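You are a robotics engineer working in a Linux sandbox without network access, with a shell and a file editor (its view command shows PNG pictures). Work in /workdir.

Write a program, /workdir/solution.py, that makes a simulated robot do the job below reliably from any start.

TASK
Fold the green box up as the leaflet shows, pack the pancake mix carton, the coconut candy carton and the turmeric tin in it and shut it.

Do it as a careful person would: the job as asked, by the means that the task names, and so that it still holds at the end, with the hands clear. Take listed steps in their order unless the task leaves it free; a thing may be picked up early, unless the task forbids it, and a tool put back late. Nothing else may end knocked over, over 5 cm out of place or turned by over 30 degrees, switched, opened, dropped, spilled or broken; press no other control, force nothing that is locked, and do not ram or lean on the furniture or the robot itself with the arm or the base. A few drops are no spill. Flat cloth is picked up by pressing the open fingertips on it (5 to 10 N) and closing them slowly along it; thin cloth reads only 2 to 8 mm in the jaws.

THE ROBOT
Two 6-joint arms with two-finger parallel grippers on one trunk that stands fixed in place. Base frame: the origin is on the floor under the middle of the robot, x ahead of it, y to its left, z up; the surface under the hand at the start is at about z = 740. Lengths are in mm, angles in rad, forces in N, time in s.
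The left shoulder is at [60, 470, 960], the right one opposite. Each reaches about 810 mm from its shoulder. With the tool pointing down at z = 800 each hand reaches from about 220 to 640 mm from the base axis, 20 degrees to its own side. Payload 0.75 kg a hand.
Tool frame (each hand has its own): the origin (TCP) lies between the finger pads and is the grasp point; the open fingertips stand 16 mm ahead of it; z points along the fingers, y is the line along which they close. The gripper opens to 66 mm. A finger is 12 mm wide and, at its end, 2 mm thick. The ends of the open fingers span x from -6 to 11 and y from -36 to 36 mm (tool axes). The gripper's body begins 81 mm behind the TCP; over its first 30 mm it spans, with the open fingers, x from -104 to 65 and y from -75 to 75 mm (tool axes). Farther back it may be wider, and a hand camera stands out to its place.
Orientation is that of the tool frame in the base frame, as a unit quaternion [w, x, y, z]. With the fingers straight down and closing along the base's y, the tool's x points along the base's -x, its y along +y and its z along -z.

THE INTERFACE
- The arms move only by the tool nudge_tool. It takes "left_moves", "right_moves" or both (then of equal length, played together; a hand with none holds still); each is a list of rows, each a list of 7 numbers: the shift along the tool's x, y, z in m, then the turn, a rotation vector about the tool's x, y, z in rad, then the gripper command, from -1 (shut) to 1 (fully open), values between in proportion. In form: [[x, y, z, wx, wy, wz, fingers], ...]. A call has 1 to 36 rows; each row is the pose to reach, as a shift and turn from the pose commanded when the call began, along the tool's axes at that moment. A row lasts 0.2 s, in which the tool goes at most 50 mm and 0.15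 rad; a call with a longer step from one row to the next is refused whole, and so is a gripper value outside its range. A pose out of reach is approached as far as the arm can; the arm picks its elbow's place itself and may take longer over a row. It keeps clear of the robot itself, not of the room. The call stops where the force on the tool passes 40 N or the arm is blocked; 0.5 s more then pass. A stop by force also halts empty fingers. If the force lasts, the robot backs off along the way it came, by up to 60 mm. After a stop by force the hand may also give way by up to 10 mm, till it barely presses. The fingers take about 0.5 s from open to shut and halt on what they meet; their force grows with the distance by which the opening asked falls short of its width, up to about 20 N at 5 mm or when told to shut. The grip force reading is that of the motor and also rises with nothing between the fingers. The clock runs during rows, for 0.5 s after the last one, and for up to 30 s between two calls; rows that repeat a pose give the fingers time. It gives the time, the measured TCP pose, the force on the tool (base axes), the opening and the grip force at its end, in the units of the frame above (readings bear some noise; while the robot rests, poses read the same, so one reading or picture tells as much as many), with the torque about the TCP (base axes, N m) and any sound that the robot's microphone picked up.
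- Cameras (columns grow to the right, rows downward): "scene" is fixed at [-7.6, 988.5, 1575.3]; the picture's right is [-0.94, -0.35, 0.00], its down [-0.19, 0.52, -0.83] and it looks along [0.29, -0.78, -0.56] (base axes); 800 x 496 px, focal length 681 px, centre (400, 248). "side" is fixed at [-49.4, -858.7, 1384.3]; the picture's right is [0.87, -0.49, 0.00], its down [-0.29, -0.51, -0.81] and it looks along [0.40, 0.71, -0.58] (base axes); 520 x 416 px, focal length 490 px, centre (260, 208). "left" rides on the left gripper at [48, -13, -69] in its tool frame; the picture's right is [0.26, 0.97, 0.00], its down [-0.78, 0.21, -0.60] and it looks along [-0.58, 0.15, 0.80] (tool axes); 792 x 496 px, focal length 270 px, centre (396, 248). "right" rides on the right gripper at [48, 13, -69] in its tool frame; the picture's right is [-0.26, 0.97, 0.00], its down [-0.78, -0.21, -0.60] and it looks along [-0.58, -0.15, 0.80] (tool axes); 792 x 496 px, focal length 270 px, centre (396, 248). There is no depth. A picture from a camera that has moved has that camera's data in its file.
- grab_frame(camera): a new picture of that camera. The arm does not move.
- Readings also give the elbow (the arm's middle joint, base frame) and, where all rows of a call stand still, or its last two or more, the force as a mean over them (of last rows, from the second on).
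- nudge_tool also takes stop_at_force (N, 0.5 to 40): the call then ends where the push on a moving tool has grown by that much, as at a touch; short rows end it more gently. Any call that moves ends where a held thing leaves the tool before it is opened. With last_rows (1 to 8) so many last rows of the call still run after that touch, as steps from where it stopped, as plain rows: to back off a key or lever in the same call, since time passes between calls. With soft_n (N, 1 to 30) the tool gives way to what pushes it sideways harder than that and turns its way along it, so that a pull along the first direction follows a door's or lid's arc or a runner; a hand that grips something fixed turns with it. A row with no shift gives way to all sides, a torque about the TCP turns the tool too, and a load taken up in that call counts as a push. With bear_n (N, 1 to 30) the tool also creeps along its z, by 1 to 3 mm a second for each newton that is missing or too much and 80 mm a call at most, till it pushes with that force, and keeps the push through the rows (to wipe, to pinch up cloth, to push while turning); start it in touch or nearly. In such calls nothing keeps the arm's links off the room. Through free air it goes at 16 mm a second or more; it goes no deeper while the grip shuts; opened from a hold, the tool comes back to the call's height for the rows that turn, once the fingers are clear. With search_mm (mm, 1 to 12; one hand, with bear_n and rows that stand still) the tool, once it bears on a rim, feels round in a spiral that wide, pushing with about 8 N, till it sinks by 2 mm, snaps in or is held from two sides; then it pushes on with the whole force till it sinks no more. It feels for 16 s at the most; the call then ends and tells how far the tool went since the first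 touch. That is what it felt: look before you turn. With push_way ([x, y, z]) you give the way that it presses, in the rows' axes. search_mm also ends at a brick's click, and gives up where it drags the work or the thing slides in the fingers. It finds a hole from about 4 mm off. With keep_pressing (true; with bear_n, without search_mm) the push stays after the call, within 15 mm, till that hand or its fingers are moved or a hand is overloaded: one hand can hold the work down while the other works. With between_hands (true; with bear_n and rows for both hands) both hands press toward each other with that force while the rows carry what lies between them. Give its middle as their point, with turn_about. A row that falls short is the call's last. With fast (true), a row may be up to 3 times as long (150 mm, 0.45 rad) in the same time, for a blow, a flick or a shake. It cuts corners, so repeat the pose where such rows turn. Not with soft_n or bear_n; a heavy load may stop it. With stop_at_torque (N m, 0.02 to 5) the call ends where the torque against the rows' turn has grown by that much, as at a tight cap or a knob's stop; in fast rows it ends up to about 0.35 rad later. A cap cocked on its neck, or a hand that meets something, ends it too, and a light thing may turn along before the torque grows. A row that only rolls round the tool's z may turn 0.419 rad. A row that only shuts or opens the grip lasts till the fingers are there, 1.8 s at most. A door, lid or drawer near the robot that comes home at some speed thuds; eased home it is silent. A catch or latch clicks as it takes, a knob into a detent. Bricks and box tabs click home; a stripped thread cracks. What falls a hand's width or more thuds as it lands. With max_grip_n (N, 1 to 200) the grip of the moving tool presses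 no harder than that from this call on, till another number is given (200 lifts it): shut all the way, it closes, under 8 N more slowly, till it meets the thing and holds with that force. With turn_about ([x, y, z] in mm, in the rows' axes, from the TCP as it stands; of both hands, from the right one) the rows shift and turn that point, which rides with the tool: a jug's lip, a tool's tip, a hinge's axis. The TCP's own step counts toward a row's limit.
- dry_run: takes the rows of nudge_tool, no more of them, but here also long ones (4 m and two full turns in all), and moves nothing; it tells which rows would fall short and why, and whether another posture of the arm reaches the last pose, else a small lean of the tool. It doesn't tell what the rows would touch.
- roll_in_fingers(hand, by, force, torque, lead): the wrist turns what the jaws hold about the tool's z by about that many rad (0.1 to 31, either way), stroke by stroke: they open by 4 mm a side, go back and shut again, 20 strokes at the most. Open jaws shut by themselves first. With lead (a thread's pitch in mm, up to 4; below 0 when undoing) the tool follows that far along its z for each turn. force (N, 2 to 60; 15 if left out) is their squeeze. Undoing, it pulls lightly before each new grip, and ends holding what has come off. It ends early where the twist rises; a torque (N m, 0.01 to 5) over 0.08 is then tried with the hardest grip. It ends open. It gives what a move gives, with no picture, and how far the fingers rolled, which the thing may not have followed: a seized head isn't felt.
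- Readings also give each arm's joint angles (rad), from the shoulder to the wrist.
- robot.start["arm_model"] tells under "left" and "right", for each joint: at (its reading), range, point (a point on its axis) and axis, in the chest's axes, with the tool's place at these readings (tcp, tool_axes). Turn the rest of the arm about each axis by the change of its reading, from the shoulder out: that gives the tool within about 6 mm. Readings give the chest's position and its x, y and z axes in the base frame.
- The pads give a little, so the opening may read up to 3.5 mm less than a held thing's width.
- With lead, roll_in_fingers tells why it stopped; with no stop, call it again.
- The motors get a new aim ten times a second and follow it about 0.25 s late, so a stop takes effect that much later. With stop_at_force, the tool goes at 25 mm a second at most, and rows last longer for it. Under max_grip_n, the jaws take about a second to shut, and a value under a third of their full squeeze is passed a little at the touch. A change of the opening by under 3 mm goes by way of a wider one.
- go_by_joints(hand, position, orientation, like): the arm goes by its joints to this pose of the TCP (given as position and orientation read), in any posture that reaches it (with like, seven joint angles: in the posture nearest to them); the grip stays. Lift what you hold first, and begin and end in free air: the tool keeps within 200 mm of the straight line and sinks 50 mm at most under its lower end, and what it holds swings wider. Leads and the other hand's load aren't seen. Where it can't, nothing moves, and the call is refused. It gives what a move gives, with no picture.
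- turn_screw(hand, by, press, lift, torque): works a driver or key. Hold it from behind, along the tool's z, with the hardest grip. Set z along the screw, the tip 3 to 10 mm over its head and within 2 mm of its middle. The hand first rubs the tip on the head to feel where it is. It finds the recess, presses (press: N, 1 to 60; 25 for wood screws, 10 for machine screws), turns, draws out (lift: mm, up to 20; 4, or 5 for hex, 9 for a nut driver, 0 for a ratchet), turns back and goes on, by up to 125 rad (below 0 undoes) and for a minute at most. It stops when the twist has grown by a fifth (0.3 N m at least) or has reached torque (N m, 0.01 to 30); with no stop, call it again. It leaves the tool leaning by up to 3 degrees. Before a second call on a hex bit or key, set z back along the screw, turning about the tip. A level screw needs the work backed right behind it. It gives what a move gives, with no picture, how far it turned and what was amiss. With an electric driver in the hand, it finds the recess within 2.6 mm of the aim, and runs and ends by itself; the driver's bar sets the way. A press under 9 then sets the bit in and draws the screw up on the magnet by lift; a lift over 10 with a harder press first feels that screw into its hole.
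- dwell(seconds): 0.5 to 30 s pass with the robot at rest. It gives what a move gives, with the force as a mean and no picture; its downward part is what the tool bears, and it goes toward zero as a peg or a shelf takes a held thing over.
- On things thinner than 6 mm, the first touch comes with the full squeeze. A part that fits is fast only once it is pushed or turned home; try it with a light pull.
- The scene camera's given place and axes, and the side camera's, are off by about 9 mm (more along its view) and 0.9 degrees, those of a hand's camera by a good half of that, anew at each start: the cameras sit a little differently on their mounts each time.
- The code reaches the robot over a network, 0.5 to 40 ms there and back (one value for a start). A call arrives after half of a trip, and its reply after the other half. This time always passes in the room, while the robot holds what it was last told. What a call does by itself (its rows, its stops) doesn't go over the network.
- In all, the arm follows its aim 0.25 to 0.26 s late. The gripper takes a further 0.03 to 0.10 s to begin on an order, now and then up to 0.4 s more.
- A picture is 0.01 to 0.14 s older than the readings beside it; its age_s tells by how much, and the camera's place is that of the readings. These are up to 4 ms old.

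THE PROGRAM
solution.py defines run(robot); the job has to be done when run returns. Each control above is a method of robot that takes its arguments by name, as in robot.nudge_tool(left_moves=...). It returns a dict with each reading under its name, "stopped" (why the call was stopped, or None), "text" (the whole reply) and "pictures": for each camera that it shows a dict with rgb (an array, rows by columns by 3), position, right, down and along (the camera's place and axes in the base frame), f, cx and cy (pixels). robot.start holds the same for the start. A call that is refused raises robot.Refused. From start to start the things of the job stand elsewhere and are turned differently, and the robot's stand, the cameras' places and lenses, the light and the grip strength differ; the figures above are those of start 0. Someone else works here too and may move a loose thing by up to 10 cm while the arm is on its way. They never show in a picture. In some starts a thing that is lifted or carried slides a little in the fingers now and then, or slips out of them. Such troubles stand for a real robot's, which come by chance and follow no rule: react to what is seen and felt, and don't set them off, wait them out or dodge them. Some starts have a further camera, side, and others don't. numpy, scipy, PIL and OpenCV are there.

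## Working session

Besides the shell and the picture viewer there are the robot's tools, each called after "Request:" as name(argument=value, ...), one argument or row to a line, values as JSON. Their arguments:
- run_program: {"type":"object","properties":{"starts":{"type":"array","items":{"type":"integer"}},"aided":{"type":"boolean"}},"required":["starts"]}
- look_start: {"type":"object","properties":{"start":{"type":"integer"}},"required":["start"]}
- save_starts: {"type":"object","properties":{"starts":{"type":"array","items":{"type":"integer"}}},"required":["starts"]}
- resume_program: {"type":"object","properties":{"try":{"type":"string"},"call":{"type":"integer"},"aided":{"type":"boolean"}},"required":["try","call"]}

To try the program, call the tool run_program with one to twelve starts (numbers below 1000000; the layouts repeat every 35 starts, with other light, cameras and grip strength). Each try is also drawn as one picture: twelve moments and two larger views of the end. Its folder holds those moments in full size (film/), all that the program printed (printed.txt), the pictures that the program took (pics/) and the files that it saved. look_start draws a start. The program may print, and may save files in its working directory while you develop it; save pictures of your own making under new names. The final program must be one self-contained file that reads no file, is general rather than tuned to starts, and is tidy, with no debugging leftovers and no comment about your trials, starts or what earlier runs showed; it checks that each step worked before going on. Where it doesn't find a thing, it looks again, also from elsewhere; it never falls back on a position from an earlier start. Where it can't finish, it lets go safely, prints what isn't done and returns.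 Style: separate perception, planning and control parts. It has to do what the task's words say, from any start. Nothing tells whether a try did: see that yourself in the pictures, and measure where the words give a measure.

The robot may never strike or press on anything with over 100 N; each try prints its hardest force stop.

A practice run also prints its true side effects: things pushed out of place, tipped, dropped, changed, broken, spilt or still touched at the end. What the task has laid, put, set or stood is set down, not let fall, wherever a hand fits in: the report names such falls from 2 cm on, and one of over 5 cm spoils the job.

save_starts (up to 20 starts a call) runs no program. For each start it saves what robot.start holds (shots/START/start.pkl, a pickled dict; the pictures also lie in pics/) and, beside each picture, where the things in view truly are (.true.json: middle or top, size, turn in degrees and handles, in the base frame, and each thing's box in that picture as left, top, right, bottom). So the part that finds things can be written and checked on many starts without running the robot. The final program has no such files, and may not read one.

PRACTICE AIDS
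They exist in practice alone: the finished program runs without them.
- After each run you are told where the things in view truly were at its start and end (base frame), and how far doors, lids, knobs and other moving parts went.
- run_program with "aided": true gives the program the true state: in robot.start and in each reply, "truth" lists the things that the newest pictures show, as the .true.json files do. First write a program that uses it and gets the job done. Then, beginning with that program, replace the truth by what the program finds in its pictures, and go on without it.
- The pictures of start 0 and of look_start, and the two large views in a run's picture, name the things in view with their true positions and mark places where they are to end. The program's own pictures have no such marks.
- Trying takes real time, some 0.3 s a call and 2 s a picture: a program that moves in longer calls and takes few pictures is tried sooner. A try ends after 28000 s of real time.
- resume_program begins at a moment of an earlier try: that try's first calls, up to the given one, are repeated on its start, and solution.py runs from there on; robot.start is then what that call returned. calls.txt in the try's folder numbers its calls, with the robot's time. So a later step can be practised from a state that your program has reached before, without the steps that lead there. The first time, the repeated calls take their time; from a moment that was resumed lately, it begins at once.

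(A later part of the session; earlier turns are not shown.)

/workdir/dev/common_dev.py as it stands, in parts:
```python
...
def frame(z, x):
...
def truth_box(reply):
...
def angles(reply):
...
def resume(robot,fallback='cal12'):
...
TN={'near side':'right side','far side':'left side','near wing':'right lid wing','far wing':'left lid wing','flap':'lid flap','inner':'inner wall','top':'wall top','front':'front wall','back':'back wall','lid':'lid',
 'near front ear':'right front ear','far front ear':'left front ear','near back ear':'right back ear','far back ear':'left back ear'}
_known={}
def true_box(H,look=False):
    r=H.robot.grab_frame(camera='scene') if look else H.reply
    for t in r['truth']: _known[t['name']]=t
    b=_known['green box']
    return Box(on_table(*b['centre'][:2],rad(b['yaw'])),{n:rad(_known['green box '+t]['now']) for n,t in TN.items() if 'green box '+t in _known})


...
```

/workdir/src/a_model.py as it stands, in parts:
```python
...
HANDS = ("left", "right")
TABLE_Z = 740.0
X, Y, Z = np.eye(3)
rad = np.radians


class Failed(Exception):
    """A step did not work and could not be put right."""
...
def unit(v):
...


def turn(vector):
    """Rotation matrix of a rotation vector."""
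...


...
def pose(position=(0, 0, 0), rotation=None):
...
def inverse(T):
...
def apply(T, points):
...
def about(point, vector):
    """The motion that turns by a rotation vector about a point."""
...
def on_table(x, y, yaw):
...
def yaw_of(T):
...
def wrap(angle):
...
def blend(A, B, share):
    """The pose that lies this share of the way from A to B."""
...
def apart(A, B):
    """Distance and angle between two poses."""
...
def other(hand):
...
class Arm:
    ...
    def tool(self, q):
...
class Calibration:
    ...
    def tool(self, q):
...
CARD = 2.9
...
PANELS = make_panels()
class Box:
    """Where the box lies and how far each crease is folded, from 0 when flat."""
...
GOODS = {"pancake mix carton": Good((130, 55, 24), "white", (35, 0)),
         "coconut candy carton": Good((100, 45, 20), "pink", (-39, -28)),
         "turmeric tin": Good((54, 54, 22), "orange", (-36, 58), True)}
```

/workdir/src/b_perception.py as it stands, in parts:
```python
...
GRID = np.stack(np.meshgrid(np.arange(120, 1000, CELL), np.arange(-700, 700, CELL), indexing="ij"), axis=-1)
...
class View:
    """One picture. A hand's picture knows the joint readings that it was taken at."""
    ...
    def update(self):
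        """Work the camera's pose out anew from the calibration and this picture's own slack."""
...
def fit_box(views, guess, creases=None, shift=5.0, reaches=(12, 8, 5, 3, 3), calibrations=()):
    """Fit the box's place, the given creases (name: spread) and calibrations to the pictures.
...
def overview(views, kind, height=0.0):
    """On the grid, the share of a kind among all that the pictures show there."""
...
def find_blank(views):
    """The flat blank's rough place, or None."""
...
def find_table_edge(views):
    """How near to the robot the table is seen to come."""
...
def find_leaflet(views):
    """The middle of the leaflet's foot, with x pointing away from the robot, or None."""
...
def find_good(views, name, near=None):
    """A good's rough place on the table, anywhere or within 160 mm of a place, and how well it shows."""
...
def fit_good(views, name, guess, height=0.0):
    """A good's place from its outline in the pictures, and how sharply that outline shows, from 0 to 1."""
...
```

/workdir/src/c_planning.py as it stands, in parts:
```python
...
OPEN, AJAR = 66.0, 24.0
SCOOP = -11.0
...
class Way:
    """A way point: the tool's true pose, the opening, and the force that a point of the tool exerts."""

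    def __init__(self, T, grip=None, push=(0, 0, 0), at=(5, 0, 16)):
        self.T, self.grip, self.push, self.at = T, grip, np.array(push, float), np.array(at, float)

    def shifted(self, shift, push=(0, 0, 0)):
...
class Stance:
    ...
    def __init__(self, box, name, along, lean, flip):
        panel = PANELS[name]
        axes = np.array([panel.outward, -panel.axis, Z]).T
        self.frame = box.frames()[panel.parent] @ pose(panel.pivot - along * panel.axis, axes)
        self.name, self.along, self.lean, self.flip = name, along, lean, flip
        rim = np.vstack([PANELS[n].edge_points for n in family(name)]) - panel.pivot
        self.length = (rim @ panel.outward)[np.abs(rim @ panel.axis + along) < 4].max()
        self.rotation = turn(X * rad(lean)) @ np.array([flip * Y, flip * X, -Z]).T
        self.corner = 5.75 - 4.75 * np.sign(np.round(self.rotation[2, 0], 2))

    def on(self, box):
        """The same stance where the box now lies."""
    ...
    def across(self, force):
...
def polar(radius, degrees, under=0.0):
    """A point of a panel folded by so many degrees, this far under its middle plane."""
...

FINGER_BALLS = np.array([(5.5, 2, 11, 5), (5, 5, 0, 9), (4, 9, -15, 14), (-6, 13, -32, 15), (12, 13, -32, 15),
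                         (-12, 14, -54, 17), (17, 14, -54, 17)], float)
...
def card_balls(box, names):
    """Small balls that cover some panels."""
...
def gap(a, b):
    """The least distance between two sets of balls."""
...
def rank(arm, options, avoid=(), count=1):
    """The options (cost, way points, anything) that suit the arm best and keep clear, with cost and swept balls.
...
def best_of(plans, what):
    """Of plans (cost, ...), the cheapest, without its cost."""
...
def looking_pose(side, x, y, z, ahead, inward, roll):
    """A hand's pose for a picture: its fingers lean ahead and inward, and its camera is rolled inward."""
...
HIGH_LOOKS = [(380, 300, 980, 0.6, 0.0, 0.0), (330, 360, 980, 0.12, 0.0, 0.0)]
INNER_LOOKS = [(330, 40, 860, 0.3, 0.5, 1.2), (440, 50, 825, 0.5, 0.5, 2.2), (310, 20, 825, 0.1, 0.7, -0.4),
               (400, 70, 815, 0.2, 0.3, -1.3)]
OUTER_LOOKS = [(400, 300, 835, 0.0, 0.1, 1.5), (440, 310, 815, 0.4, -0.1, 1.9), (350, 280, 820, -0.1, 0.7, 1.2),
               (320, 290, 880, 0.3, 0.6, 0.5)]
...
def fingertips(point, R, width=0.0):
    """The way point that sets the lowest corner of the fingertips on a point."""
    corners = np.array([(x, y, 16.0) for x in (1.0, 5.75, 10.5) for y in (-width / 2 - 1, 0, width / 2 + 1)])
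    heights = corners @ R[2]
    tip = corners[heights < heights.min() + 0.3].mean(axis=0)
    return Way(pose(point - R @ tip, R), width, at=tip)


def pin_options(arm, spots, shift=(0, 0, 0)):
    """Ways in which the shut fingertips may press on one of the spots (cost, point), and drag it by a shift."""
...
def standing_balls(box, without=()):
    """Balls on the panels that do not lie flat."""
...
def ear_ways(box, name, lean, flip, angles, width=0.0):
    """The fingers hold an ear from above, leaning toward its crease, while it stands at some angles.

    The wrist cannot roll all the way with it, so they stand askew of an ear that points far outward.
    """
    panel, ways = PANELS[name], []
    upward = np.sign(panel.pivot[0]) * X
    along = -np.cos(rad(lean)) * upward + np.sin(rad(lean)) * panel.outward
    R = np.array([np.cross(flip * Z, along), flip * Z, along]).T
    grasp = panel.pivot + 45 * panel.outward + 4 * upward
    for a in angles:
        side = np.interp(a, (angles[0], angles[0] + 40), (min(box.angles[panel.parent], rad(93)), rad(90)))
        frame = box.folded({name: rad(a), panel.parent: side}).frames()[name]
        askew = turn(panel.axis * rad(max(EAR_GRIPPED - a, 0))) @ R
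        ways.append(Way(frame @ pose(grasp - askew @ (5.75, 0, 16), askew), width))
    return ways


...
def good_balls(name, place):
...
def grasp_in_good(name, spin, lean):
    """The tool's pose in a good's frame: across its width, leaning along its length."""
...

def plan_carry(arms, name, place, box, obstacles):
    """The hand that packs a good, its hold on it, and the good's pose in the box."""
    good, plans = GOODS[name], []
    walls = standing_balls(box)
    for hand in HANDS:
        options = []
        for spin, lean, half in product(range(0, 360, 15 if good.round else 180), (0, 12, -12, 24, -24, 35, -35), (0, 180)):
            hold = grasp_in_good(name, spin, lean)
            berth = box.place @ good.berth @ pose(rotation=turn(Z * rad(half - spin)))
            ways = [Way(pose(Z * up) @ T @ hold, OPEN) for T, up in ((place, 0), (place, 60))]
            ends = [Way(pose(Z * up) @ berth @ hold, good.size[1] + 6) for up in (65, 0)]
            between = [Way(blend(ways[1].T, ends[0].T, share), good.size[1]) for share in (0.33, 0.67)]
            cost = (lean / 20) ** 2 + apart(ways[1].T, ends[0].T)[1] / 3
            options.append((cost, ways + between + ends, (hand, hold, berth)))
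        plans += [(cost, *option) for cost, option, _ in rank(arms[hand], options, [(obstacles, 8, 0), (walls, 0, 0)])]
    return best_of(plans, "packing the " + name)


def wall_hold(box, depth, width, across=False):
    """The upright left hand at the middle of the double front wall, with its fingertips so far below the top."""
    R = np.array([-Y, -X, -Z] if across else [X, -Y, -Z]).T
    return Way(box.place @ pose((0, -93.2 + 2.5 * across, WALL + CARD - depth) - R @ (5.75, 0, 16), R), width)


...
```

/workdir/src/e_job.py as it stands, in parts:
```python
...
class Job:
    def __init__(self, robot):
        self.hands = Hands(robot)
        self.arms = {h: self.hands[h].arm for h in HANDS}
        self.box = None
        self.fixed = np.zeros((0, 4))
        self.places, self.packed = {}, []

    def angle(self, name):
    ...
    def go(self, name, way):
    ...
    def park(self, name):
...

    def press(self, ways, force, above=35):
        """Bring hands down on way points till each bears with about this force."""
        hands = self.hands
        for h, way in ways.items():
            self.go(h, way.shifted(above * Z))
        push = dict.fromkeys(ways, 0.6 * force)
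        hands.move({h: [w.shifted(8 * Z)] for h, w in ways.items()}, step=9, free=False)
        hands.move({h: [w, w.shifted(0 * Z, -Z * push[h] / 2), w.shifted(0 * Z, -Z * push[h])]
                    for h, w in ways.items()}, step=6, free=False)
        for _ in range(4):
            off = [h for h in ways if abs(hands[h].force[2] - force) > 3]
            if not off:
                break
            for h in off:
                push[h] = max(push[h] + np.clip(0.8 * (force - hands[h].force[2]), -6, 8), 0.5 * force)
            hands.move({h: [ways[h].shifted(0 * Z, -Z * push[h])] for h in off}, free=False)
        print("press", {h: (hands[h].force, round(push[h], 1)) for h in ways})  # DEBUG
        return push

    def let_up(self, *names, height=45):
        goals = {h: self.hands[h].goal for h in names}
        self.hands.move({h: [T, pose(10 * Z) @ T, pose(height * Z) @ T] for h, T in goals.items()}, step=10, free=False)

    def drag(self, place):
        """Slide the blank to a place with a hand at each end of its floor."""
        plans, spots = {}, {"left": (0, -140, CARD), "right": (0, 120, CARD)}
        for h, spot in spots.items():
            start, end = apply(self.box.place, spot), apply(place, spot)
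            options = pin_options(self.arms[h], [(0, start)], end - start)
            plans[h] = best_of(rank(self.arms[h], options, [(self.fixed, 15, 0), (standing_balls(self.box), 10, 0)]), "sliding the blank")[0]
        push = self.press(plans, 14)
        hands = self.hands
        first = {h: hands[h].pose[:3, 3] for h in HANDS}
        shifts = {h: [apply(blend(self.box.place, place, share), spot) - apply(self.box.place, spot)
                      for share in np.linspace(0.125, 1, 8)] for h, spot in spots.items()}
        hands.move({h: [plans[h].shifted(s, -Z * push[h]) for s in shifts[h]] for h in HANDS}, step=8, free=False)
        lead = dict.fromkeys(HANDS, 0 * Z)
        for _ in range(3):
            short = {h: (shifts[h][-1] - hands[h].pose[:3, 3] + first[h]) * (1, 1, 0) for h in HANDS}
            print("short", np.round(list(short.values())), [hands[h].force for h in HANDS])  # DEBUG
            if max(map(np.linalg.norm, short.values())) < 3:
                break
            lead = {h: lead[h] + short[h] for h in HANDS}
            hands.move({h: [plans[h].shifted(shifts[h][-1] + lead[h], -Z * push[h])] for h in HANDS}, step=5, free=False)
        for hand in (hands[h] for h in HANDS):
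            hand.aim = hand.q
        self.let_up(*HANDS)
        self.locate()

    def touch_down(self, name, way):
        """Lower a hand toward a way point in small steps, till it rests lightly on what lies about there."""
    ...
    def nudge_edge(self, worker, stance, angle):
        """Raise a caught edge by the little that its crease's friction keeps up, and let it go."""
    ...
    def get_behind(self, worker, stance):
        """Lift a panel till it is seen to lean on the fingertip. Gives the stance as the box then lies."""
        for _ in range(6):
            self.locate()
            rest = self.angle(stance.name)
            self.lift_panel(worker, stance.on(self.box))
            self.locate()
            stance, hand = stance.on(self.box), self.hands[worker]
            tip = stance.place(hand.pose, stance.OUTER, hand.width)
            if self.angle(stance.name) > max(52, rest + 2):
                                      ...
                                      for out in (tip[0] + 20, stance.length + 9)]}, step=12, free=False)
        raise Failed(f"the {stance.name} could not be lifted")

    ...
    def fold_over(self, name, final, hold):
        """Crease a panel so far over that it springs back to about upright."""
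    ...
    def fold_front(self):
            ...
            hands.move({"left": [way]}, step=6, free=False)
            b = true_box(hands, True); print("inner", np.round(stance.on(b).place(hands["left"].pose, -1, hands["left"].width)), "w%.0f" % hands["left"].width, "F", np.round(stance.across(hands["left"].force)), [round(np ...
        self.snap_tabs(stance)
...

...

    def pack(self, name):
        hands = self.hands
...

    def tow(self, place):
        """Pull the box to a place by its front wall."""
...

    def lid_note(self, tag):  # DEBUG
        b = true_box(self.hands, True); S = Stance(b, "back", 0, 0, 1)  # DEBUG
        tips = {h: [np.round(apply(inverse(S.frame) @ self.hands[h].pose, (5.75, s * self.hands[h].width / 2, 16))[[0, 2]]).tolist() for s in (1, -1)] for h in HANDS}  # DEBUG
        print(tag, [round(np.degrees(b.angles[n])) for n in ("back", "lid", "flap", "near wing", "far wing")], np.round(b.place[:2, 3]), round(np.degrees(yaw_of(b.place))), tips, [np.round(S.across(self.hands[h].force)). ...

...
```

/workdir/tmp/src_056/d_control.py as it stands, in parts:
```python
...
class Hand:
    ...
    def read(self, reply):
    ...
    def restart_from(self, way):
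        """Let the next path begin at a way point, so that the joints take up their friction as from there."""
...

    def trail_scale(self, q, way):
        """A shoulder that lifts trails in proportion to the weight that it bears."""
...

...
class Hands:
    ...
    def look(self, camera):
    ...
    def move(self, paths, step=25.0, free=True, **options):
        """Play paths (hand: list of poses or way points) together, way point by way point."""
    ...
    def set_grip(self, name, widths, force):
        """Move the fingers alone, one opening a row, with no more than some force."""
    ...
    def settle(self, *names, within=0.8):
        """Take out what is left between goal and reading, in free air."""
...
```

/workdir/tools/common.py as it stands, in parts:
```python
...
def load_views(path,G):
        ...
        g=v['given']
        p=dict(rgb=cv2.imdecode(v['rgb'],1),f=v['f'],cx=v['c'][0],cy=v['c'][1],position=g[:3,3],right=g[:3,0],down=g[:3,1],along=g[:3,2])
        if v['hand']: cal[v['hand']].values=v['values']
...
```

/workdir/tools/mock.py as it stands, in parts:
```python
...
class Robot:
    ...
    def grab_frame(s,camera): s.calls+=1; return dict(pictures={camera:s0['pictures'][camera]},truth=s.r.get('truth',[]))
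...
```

```bash
cd /workdir; cp -r src tmp/src_059; python3 - <<'E'
p='src/a_model.py'; s=open(p).read()
s=s.replace('''X, Y, Z = np.eye(3)
''','''X, Y, Z = np.eye(3)
TIP, TIP_HALF = np.array([4.0, 0.0, 16.0]), 5.1  # the middle of the fingers' ends in the tool's frame, and half their width
''')
open(p,'w').write(s)

p='src/c_planning.py'; s=open(p).read()
s=s.replace("at=(5, 0, 16))","at=TIP)")
s=s.replace("self.corner = 5.75 - 4.75 * np.sign","self.corner = TIP[0] - TIP_HALF * np.sign")
s=s.replace("np.array([(x, y, 16.0) for x in (1.0, 5.75, 10.5) for y in (-width / 2 - 1, 0, width / 2 + 1)])","TIP + np.array([(x, y, 0) for x in (-TIP_HALF, 0, TIP_HALF) for y in (-width / 2 - 1, 0, width / 2 + 1)])")
s=s.replace("@ (5.75, 0, 16)","@ TIP")
s=s.replace("FINGER_BALLS = np.array([(5.5, 2, 11, 5), (5, 5, 0, 9)","FINGER_BALLS = np.array([(4, 2, 11, 5), (3.5, 5, 0, 9)")
a=s.index("def plan_carry"); b=s.index("def wall_hold")
s=s[:a]+'''def plan_carry(arms, name, place, berth, obstacles, walls):
    """The hand that carries a good to a berth, its hold on it, and how the good then lies."""
    good, plans = GOODS[name], []
    for hand in HANDS:
        options = []
        for spin, lean, half in product(range(0, 360, 15 if good.round else 180), (0, 12, -12, 24, -24, 35, -35), (0, 180)):
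            hold = grasp_in_good(name, spin, lean)
            end = berth @ pose(rotation=turn(Z * rad(half - spin)))
            ways = [Way(pose(Z * up) @ place @ hold, OPEN) for up in (0, 60)]
            ends = [Way(pose(Z * up) @ end @ hold, good.size[1] + 6) for up in (65, 0)]
            between = [Way(blend(ways[1].T, ends[0].T, share), good.size[1]) for share in (0.33, 0.67)]
            cost = (lean / 20) ** 2 + apart(ways[1].T, ends[0].T)[1] / 3
            options.append((cost, ways + between + ends, (hand, hold, end)))
        plans += [(cost, *option) for cost, option, _ in rank(arms[hand], options, [(obstacles, 8, 0), (walls, 0, 0)])]
    return best_of(plans, "carrying the " + name)


def leaflet_balls(leaflet):
    """Balls just behind the face of the leaflet, which leans back from its foot."""
    up = unit((193, 0, 265))
    points = [s * up + y * Y + 22 * np.cross(Y, up) for s in range(5, 330, 28) for y in range(-196, 197, 28)]
    return np.c_[apply(leaflet, points), np.full(len(points), 24.0)]


def clear_of_leaflet(box, place, leaflet, margin):
    """The place, drawn toward the robot as far as it takes to keep the box some way off the leaflet."""
    card = card_balls(Box(place, box.angles), PANELS)[:, :3]
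    x, y, z = apply(inverse(leaflet), card).T
    excess = (x - 0.73 * z + margin)[np.abs(y) < 210 + margin]
    return pose(-X * max(excess.max(initial=0), 0)) @ place


def in_the_way(name, place, box, target):
    """Whether a good lies where the blank slides on its way to the target, or where the hands work around it."""
    balls = good_balls(name, place)
    x, y = np.abs(apply(inverse(target), balls[:, :3])[:, 0]), apply(inverse(target), balls[:, :3])[:, 1]
    crowding = (x < 195) & (y > -270) & (y < 405) | (x < 100) & (y > -385) & (y < 0)
    slid = [card_balls(Box(blend(box.place, target, share)), PANELS) for share in np.linspace(0.25, 1, 4)]
    return crowding.any() or gap(balls, np.vstack(slid)) < 3


def free_spot(name, place, box, target, table, obstacles):
    """The nearest place out of the way where a good finds room on the table."""
    side, half = np.sign(place[1, 3]), GOODS[name].size[:2] / 2 + 18
    spots = [on_table(x, side * y, 0) for x in range(260, 561, 20) for y in range(400, 581, 20)]
    blank = card_balls(box, PANELS)
    for spot in sorted(spots, key=lambda spot: apart(spot, place)[0]):
        under = table[np.all(np.abs(GRID - spot[:2, 3]) < half, axis=2)]
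        balls = good_balls(name, spot)
        if (under > 0.4).mean() > 0.97 and gap(balls, obstacles) > 40 and gap(balls, blank) > 12 \\
                and not in_the_way(name, spot, box, target):
            return spot
    raise Failed(f"there is no room to set the {name} aside")


def plan_drag(arms, box, place, table_edge, obstacles):
    """Where each hand presses on the blank's middle line to slide it to a place: the spots and the way points."""
    avoid, plans = [(obstacles, 15, 0), (standing_balls(box), 10, 0)], {}
    for hand, choices in (("left", (-140, -70, 0)), ("right", (120, 200, 290))):
        found = []
        for k, y in enumerate(choices):
            start, end = (apply(T, (0, y, CARD)) for T in (box.place, place))
            if min(start[0], end[0]) > table_edge + 20 and not (found and found[-1][0] < k):
                found += [(cost + k, y, way) for cost, way, _ in rank(arms[hand], pin_options(arms[hand], [(0, start)], end - start), avoid)]
        plans[hand] = best_of(found, "sliding the blank")
    return plans


'''+s[b:]
open(p,'w').write(s)

p='src/d_control.py'; s=open(p).read()
s=s.replace('''    def trail_scale(''','''    def give(self, at, force):
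        """How far a point of the tool yields to a force."""
        levers = self.arm.levers(self.q, apply(self.arm.tool(self.q), at))
        return levers.T @ (levers @ force / self.STIFFNESS)

    def trail_scale(''')
open(p,'w').write(s)

p='src/e_job.py'; s=open(p).read()
s=s.replace("(5.75, s * self.hands[h].width / 2, 16)","(4, s * self.hands[h].width / 2, 16)")
s=s.replace('''        self.box = None
        self.fixed = np.zeros((0, 4))
        self.places, self.packed = {}, []
''','''        self.cameras = [name for name in robot.start["pictures"] if name not in HANDS]
        self.box = self.leaflet = self.table = self.table_edge = None
        self.places, self.packed, self.pins = {}, [], {}

    def obstacles(self, without=None):
        """Balls on the leaflet and on the goods that lie about."""
        goods = [good_balls(n, T) for n, T in self.places.items() if n != without and n not in self.packed]
        return np.vstack([np.zeros((0, 4)), *goods] + ([] if self.leaflet is None else [leaflet_balls(self.leaflet)]))

    def look_from(self, left, right):
        poses = {"left": looking_pose(1, *left), "right": looking_pose(-1, *right)}
        self.hands.move({h: [T, T] for h, T in poses.items()}, step=45)
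        return [self.hands.look(h) for h in HANDS]

    def survey(self):
        """Find everything, and calibrate both arms on the blank's outline."""
        hands = self.hands
        calibrations = [hands[h].calibration for h in HANDS]
        first = [hands.look(h) for h in HANDS]
        high = first + [view for look in HIGH_LOOKS for view in self.look_from(look, look)]
        fixed = [hands.look(camera) for camera in self.cameras]
        place = find_blank(high + fixed)
        if place is None:
            raise Failed("the green box was not found")
        low = [view for looks in zip(INNER_LOOKS, OUTER_LOOKS) for view in self.look_from(*looks)]
        hands.move({"left": [looking_pose(1, *OUTER_LOOKS[-1])]}, step=45)
        low += [view for looks in list(zip(OUTER_LOOKS, INNER_LOOKS))[::-1] for view in self.look_from(*looks)]
        box, _, _ = fit_box(high, Box(place), shift=25, reaches=(40, 30, 20, 12, 8, 5), calibrations=calibrations)
        self.box, agreeing, _ = fit_box(high + low, box, shift=25, reaches=(30, 20, 12, 8, 5, 3, 3), calibrations=calibrations)
        fit_box(fixed, self.box, shift=0.01, reaches=(20, 12, 8, 5, 3))
        self.mounts = {camera: view.slack for camera, view in zip(self.cameras, fixed)}
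        views = high + low + fixed
        self.leaflet, self.table_edge = find_leaflet(high + fixed), find_table_edge(high + fixed)
        self.table = np.maximum.reduce([overview(views, "table"), *(overview(views, good.kind) for good in GOODS.values())])
        self.places = {name: find_good(views, name)[1] for name in GOODS}
        print("survey", agreeing, np.round(self.box.place[:2, 3]), "edge", self.table_edge, "leaflet", np.round(self.leaflet[:2, 3]))  # DEBUG
        for hand in HANDS[::-1]:
            self.park(hand)

    def workplace(self, x, y, yaw, margin):
        """A place for the box near the wanted one, well on the table and clear of the leaflet."""
        place = on_table(max(x, self.table_edge + 60), y, rad(yaw))
        return place if self.leaflet is None else clear_of_leaflet(self.box, place, self.leaflet, margin)

    def make_room(self, target):
        for name in sorted(GOODS, key=lambda name: -abs(self.places[name][1, 3])):
            if in_the_way(name, self.places[name], self.box, target):
                self.carry(name, free_spot(name, self.places[name], self.box, target, self.table, self.obstacles(name)))
''')
s=s.replace("self.fixed","self.obstacles()")
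a=s.index("        plans, spots = {}, {"); b=s.index("        push = self.press(plans, 14)")
s=s[:a]+'''        plans = plan_drag(self.arms, self.box, place, self.table_edge, self.obstacles())
        spots, plans = {h: (0, plans[h][0], CARD) for h in HANDS}, {h: plans[h][1] for h in HANDS}
'''+s[b:]
a=s.index("    def press("); b=s.index("    def let_up")
s=s[:a]+'''    def press(self, ways, force, above=35):
        """Bring hands down on way points till each bears with about this force."""
        for h, way in ways.items():
            self.go(h, way.shifted(above * Z))
            self.pins[h] = (way, force, 0.6 * force)
        self.hands.move({h: [w.shifted(8 * Z)] for h, w in ways.items()}, step=9, free=False)
        self.hands.move({h: [w.shifted(0 * Z, -Z * share * force) for share in (0, 0.3, 0.6)] for h, w in ways.items()}, step=6, free=False)
        self.keep_pressing()
        return {h: self.pins[h][2] for h in ways}

    def keep_pressing(self):
        """Put right the force of the hands that hold something down."""
        for _ in range(4):
            ways = {}
            for h, (way, force, push) in self.pins.items():
                missing = force - self.hands[h].force[2]
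                if abs(missing) > 3.5:
                    push = max(push + np.clip(0.8 * missing, -8, 8), 0.4 * force)
                    self.pins[h], ways[h] = (way, force, push), [way.shifted(0 * Z, -Z * push)]
            if not ways:
                break
            self.hands.move(ways, free=False)

'''+s[b:]
s=s.replace('''        goals = {h: self.hands[h].goal for h in names}
''','''        goals = {h: self.hands[h].goal for h in names}
        self.pins = {h: pin for h, pin in self.pins.items() if h not in names}
''')
a=s.index("    def pack("); b=s.index("    def tow(")
s=s[:a]+'''    def spot_good(self, worker, name):
        """Find a good anew with one hand's camera."""
        view = self.hands.look(worker)
        _, guess = find_good([view], name, self.places[name])
        place, sharpness = fit_good([view], name, guess)
        print("  spot", name[:7], np.round(place[:2, 3] - self.places[name][:2, 3]), round(sharpness, 2))  # DEBUG
        self.keep("spot", [view], (name, self.places[name]))  # DEBUG
        if abs(wrap(yaw_of(place) - yaw_of(self.places[name]))) > np.pi / 2:
            place = place @ pose(rotation=turn(Z * np.pi))
        if GOODS[name].round:
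            place[:3, :3] = self.places[name][:3, :3]
        self.places[name] = place
        return place

    def carry(self, name, berth):
        """Pick a good up and set it down on a berth."""
        hands = self.hands
        worker, hold, berth = plan_carry(self.arms, name, self.places[name], berth, self.obstacles(name), standing_balls(self.box))
        hand, width = hands[worker], GOODS[name].size[1]
        self.park(other(worker))
        self.go(worker, Way(pose(65 * Z) @ self.places[name] @ hold, OPEN))
        place = self.spot_good(worker, name)
        hands.move({worker: [pose(up * Z) @ place @ hold for up in (50, 28)]})
        hands.settle(worker)
        hands.move({worker: [place @ hold]}, step=8)
        hands.set_grip(worker, [0.0] * 3, 200)
        print(name[:7], worker, "width", hand.width, np.round(berth[:2, 3]))  # DEBUG
        ways = [pose(Z * up) @ T @ hold for T, up in ((place, 70), (berth, 70))]
        hands.move({worker: ways}, step=20, free=False)
        hands.settle(worker)
        hands.move({worker: [pose(12 * Z) @ berth @ hold]}, step=10, free=False)
        hands.settle(worker)
        hands.move({worker: [pose(-1 * Z) @ berth @ hold]}, step=4, free=False)
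        hands.set_grip(worker, [width + 7] * 3, 200)
        self.let_up(worker)
        self.places[name] = berth

    def pack(self, name):
        self.carry(name, self.box.place @ GOODS[name].berth)
        self.packed.append(name)
        self.locate()

'''+s[b:]
open(p,'w').write(s)

p='dev/common_dev.py'; s=open(p).read()
a=s.index("def true_box"); 
s=s[:a]+'''GAUGE=[np.eye(4)]
def true_box(H,look=False):
    r=H.robot.grab_frame(camera='scene') if look else H.reply
    for t in r.get('truth',[]): _known[t['name']]=t
    b=_known['green box']
    return Box(GAUGE[0]@on_table(*b['centre'][:2],rad(b['yaw'])),{n:rad(_known['green box '+t]['now']) for n,t in TN.items() if 'green box '+t in _known})
_count=[0]
def dev_keep(self,tag,views,extra=None):
    if os.environ.get('MOCK'): return
    _count[0]+=1
    pickle.dump(dict(views=[dict(rgb=cv2.imencode('.jpg',v.rgb[:,:,::-1],[1,97,cv2.IMWRITE_JPEG_SAMPLING_FACTOR,cv2.IMWRITE_JPEG_SAMPLING_FACTOR_444])[1],bgr=1,f=v.f,c=v.centre+.5,given=v.given,q=v.q,slack=v.slack,hand=None if v.calibration is None else ('left' if v.calibration.arm.side>0 else 'right'),values=None if v.calibration is None else v.calibration.values) for v in views],extra=extra),open('k%03d_%s.pkl'%(_count[0],tag),'wb'))
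Job.keep=dev_keep
def dev_locate(self,*a,**k):
    if os.environ.get('MOCK'): return
    H=self.hands; views=[]
    for c in (*HANDS,'scene'):
        r=H.robot.grab_frame(camera=c); p=r['pictures'][c]
        views.append(View(p,H[c].calibration,H[c].q) if c in HANDS else View(p))
        if c=='scene': views[-1].slack=self.mounts[c]
        for t in r.get('truth',[]): _known[t['name']]=t
    before=self.box; self.box=true_box(H)
    self.keep('loc',views,dict(place=self.box.place,angles=self.box.angles,before=(before.place,before.angles),t=H.reply['t'],widths=[H[h].width for h in HANDS]))
Job.locate=dev_locate
_survey=Job.survey
def dev_survey(self):
    _known.update({t['name']:t for t in self.hands.robot.start.get('truth',[])})
    _survey(self)
    if 'truth' in self.hands.robot.start:
        GAUGE[0]=self.box.place@inverse(true_box(self.hands).place)
    pickle.dump(dict({k:v for k,v in vars(self).items() if k not in('hands','arms','box')},gauge=GAUGE[0]),open('job.pkl','wb'))
Job.survey=dev_survey
def dev_report(self,t,h,S):
    H=self.hands; hand=H[h]; b=true_box(H); a=b.angles[S.name]; S2=S.on(b); p=S2.place(hand.pose,1,hand.width)
    sh=apply(inverse(S.frame)@S2.frame,[0,0,0])
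    print(t,'tip',np.round(p,1),'r,u %.1f %.1f'%(p@(np.cos(a),np.sin(a)),p@(-np.sin(a),np.cos(a))),'F',np.round(S.across(hand.force)),'ang %.1f'%np.degrees(a),np.round(sh[:2]))
Job.report=dev_report
def job(robot,folder=None):
    H,box=resume(robot)
    J=Job.__new__(Job); J.hands=H; J.arms={h:H[h].arm for h in HANDS}
    vars(J).update(dict(leaflet=None,table_edge=200,packed=[],pins={},places={},mounts={'scene':np.zeros(6)},cameras=['scene']))
    if folder: vars(J).update(pickle.load(open('/workdir/runs/%s/job.pkl'%folder,'rb'))); GAUGE[0]=J.gauge
    J.box=true_box(H,True); J.locate(); return J
def state(J): print('STATE t%.0f'%J.hands.reply['t'],np.round(J.box.place[:2,3]),round(np.degrees(yaw_of(J.box.place))),{''.join(w[0] for w in n.split()) if ' ' in n else n:round(np.degrees(a)) for n,a in J.box.angles.items() if abs(a)>.03})
'''
open(p,'w').write(s)
p='tools/common.py'; s=open(p).read()
s=s.replace("rgb=cv2.imdecode(v['rgb'],1),","rgb=cv2.imdecode(v['rgb'],1)[:,:,::-1 if v.get('bgr') else 1].copy(),")
open(p,'w').write(s)
E
cat > dev/e25.py <<'E'
def hw(S,a,up,inward,tilt):
    way=S.way(1,S.edge(a)[0]+4-inward,up,tilt,push=polar(-2,a)); return Way(way.T,0.0,way.push,way.at)
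def catch(J,worker,S,angle,tilt,grip):
    hands,hand=J.hands,J.hands[worker]
    edge=S.edge(angle)
    if edge[1]>16:
        hands.move({worker:[S.way(1,*(edge+(4,-12)),tilt)]},step=8); hands.set_grip(worker,[0.0]*6,grip); return
    way=S.way(1,edge[0]+4,-CARD/2,tilt)
    J.touch_down(worker,way)
    give=S.across(hand.give(way.at,S.frame[:3,0]*(grip+4)))
    sink=max((4+give[0])*np.sin(rad(-tilt))+give[1],0)+1
    T=hand.goal
    hands.move({worker:[Way(pose(-Z*sink*k)@T,g) for k,g in ((0.3,OPEN),(0.55,56),(0.8,46),(1,34),(1,0),(1,0),(1,0))]},step=50,free=False,max_grip_n=grip)
def attempt(J,worker,S,nudge,tilt,grip,extra,rows):
    hands,hand=J.hands,J.hands[worker]
    def st():
        b=true_box(hands); a=b.angles[S.name]; p=S.on(b).place(hand.pose,1,hand.width)
        return '[%.1f r%.0f u%.1f w%.0f F%.0f,%.0f]'%(np.degrees(a),p@(np.cos(a),np.sin(a)),p@(-np.sin(a),np.cos(a)),hand.width,*S.across(hand.force))
    angle=J.angle(S.name); out='n%d t%d g%d e%d r%d a%.1f'%(nudge,tilt,grip,extra,rows,angle)
    hands.move({worker:[S.way(1,*(S.edge(angle)+(9,9)),tilt)]},max_grip_n=200); hands.settle(worker)
    if nudge and angle<1.0:
        catch(J,worker,S,angle,SCOOP,4); J.nudge_edge(worker,S,angle); out+=' kept%.1f'%np.degrees(true_box(hands).angles[S.name])
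    catch(J,worker,S,angle,tilt,grip); out+=st()
    first=S.place(hand.pose,1,hand.width)[1]-np.sin(rad(-tilt))*(OPEN-hand.width)/2
    top,rise=max(62.0,angle+5),first-S.edge(angle)[1]
    hand.restart_from(hw(S,angle,first-7,0,tilt))
    ways=[hw(S,angle,first-low,extra,tilt) for low in (5,4,3)]
    ways+=[hw(S,a,S.edge(a)[1]+rise,extra,tilt) for a in angle+(top-angle)*np.linspace(0,1,rows+1)[1:]**1.2]
    ways+=[hw(S,top+4,S.edge(top)[1]+min(rise,-9),extra,tilt)]
    hands.move({worker:ways},step=20,free=False,slew=0.010,max_grip_n=grip)
    print(out+st(),'pin',np.round(hands[other(worker)].force).astype(int))
VARIANTS=[(0,-8,8,4,7),(1,-11,7,3,7),(1,-11,6,3,24)]
def get_behind(self,worker,stance):
    for k in range(7):
        self.keep_pressing()
        self.box=true_box(self.hands)
        rest=self.angle(stance.name)
        attempt(self,worker,stance.on(self.box),*VARIANTS[(k//2+self.variant)%3 if rest<2.5 else 1])
        self.locate()
        stance,hand=stance.on(self.box),self.hands[worker]
        tip=stance.place(hand.pose,stance.OUTER,hand.width)
        if self.angle(stance.name)>max(52,rest+2) or os.environ.get('MOCK'): return stance
        self.hands.set_grip(worker,[OPEN],200)
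        self.hands.move({worker:[stance.way(stance.OUTER,out,stance.length+12,SCOOP) for out in (tip[0]+20,stance.length+9)]},step=12,free=False)
    raise Failed(f"the {stance.name} could not be lifted")
Job.get_behind=get_behind
def run(robot):
    J=Job(robot); H=J.hands
    if os.environ.get('MOCK'):
        J.box=truth_box(robot.start); J.box=Box(J.box); J.table_edge=230; J.leaflet=on_table(640,0,0); J.table=np.ones(GRID.shape[:2]); _known.update({t['name']:t for t in robot.start['truth']})
        J.places={n:on_table(*_known[n]['centre'][:2],rad(_known[n]['yaw'])) for n in GOODS}; Job.spot_good=lambda s,w,n:s.places[n]
    else: J.survey()
    J.variant=int(os.getcwd().split('start')[-1])%3 if 'start' in os.getcwd() else 0
    rep=Job.report
    Job.report=lambda s,t,*a:rep(s,t,*a) if t in('held',) else None
    target=J.workplace(390,15,172,12)
    J.make_room(target)
    for name,margin in (('far side',14),('near side',8)):
        target=J.workplace(390,15,172,margin)
        for _ in range(2):
            d,a=apart(J.box.place,target)
            if d>9 or a>rad(3):
                J.drag(target)
                if os.environ.get('MOCK'): J.box.place=target
        state(J)
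        try: J.fold_over(name,158,5)
        except Failed as e: print('FAIL',e); J.hands.set_grip('left',[40],200); J.hands.set_grip('right',[40],200); J.let_up(*HANDS); J.locate()
    state(J)
E
sed -i 's/^            print("short".*$//' src/e_job.py
tools/build.sh dev/common_dev.py dev/e25.py; cd tmp; time N=40 python3 ../tools/mock.py
```

```text
  plan carrying the coconut candy carton 0.2
coconut left width 0.0 [440. 420.]
  plan carrying the turmeric tin 0.0
turmeri left width 0.0 [300. 400.]
  plan sliding the blank 0.1
  plan sliding the blank 0.1
STATE t0 [390.  15.] 172 {}
  plan the far side 7.3
== far side right -78 30 1 pin [-90.  -0.   1.] [ 0.62 -0.41 -0.67]
n0 t-8 g8 e4 r7 a0.0[0.0 r25 u-31.4 w0 F-0,-1][0.0 r-9 u26.9 w0 F-0,-1] pin [1 0 0]
held tip [-36.6  10.8] r,u -36.6 10.8 F [-0. -1.] ang 0.0 [0. 0.]
  plan sliding the blank 0.1
  plan sliding the blank 0.1
STATE t0 [390.  15.] 172 {}
  plan the near side 7.4
== near side left -40 10 1 pin [-105.   15.    1.] [ 0.1   0.63 -0.77]
n0 t-8 g8 e4 r7 a0.0[0.0 r25 u-15.5 w0 F-1,0][0.0 r-10 u30.5 w0 F-1,0] pin [ 0  0 -1]
held tip [-30.7  17.9] r,u -30.7 17.9 F [-1.  0.] ang 0.0 [0. 0.]
STATE t0 [416.  10.] 178 {}

mock time 183 calls 143
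real	0m7.589s
user	0m7.484s
sys	0m0.107s
```

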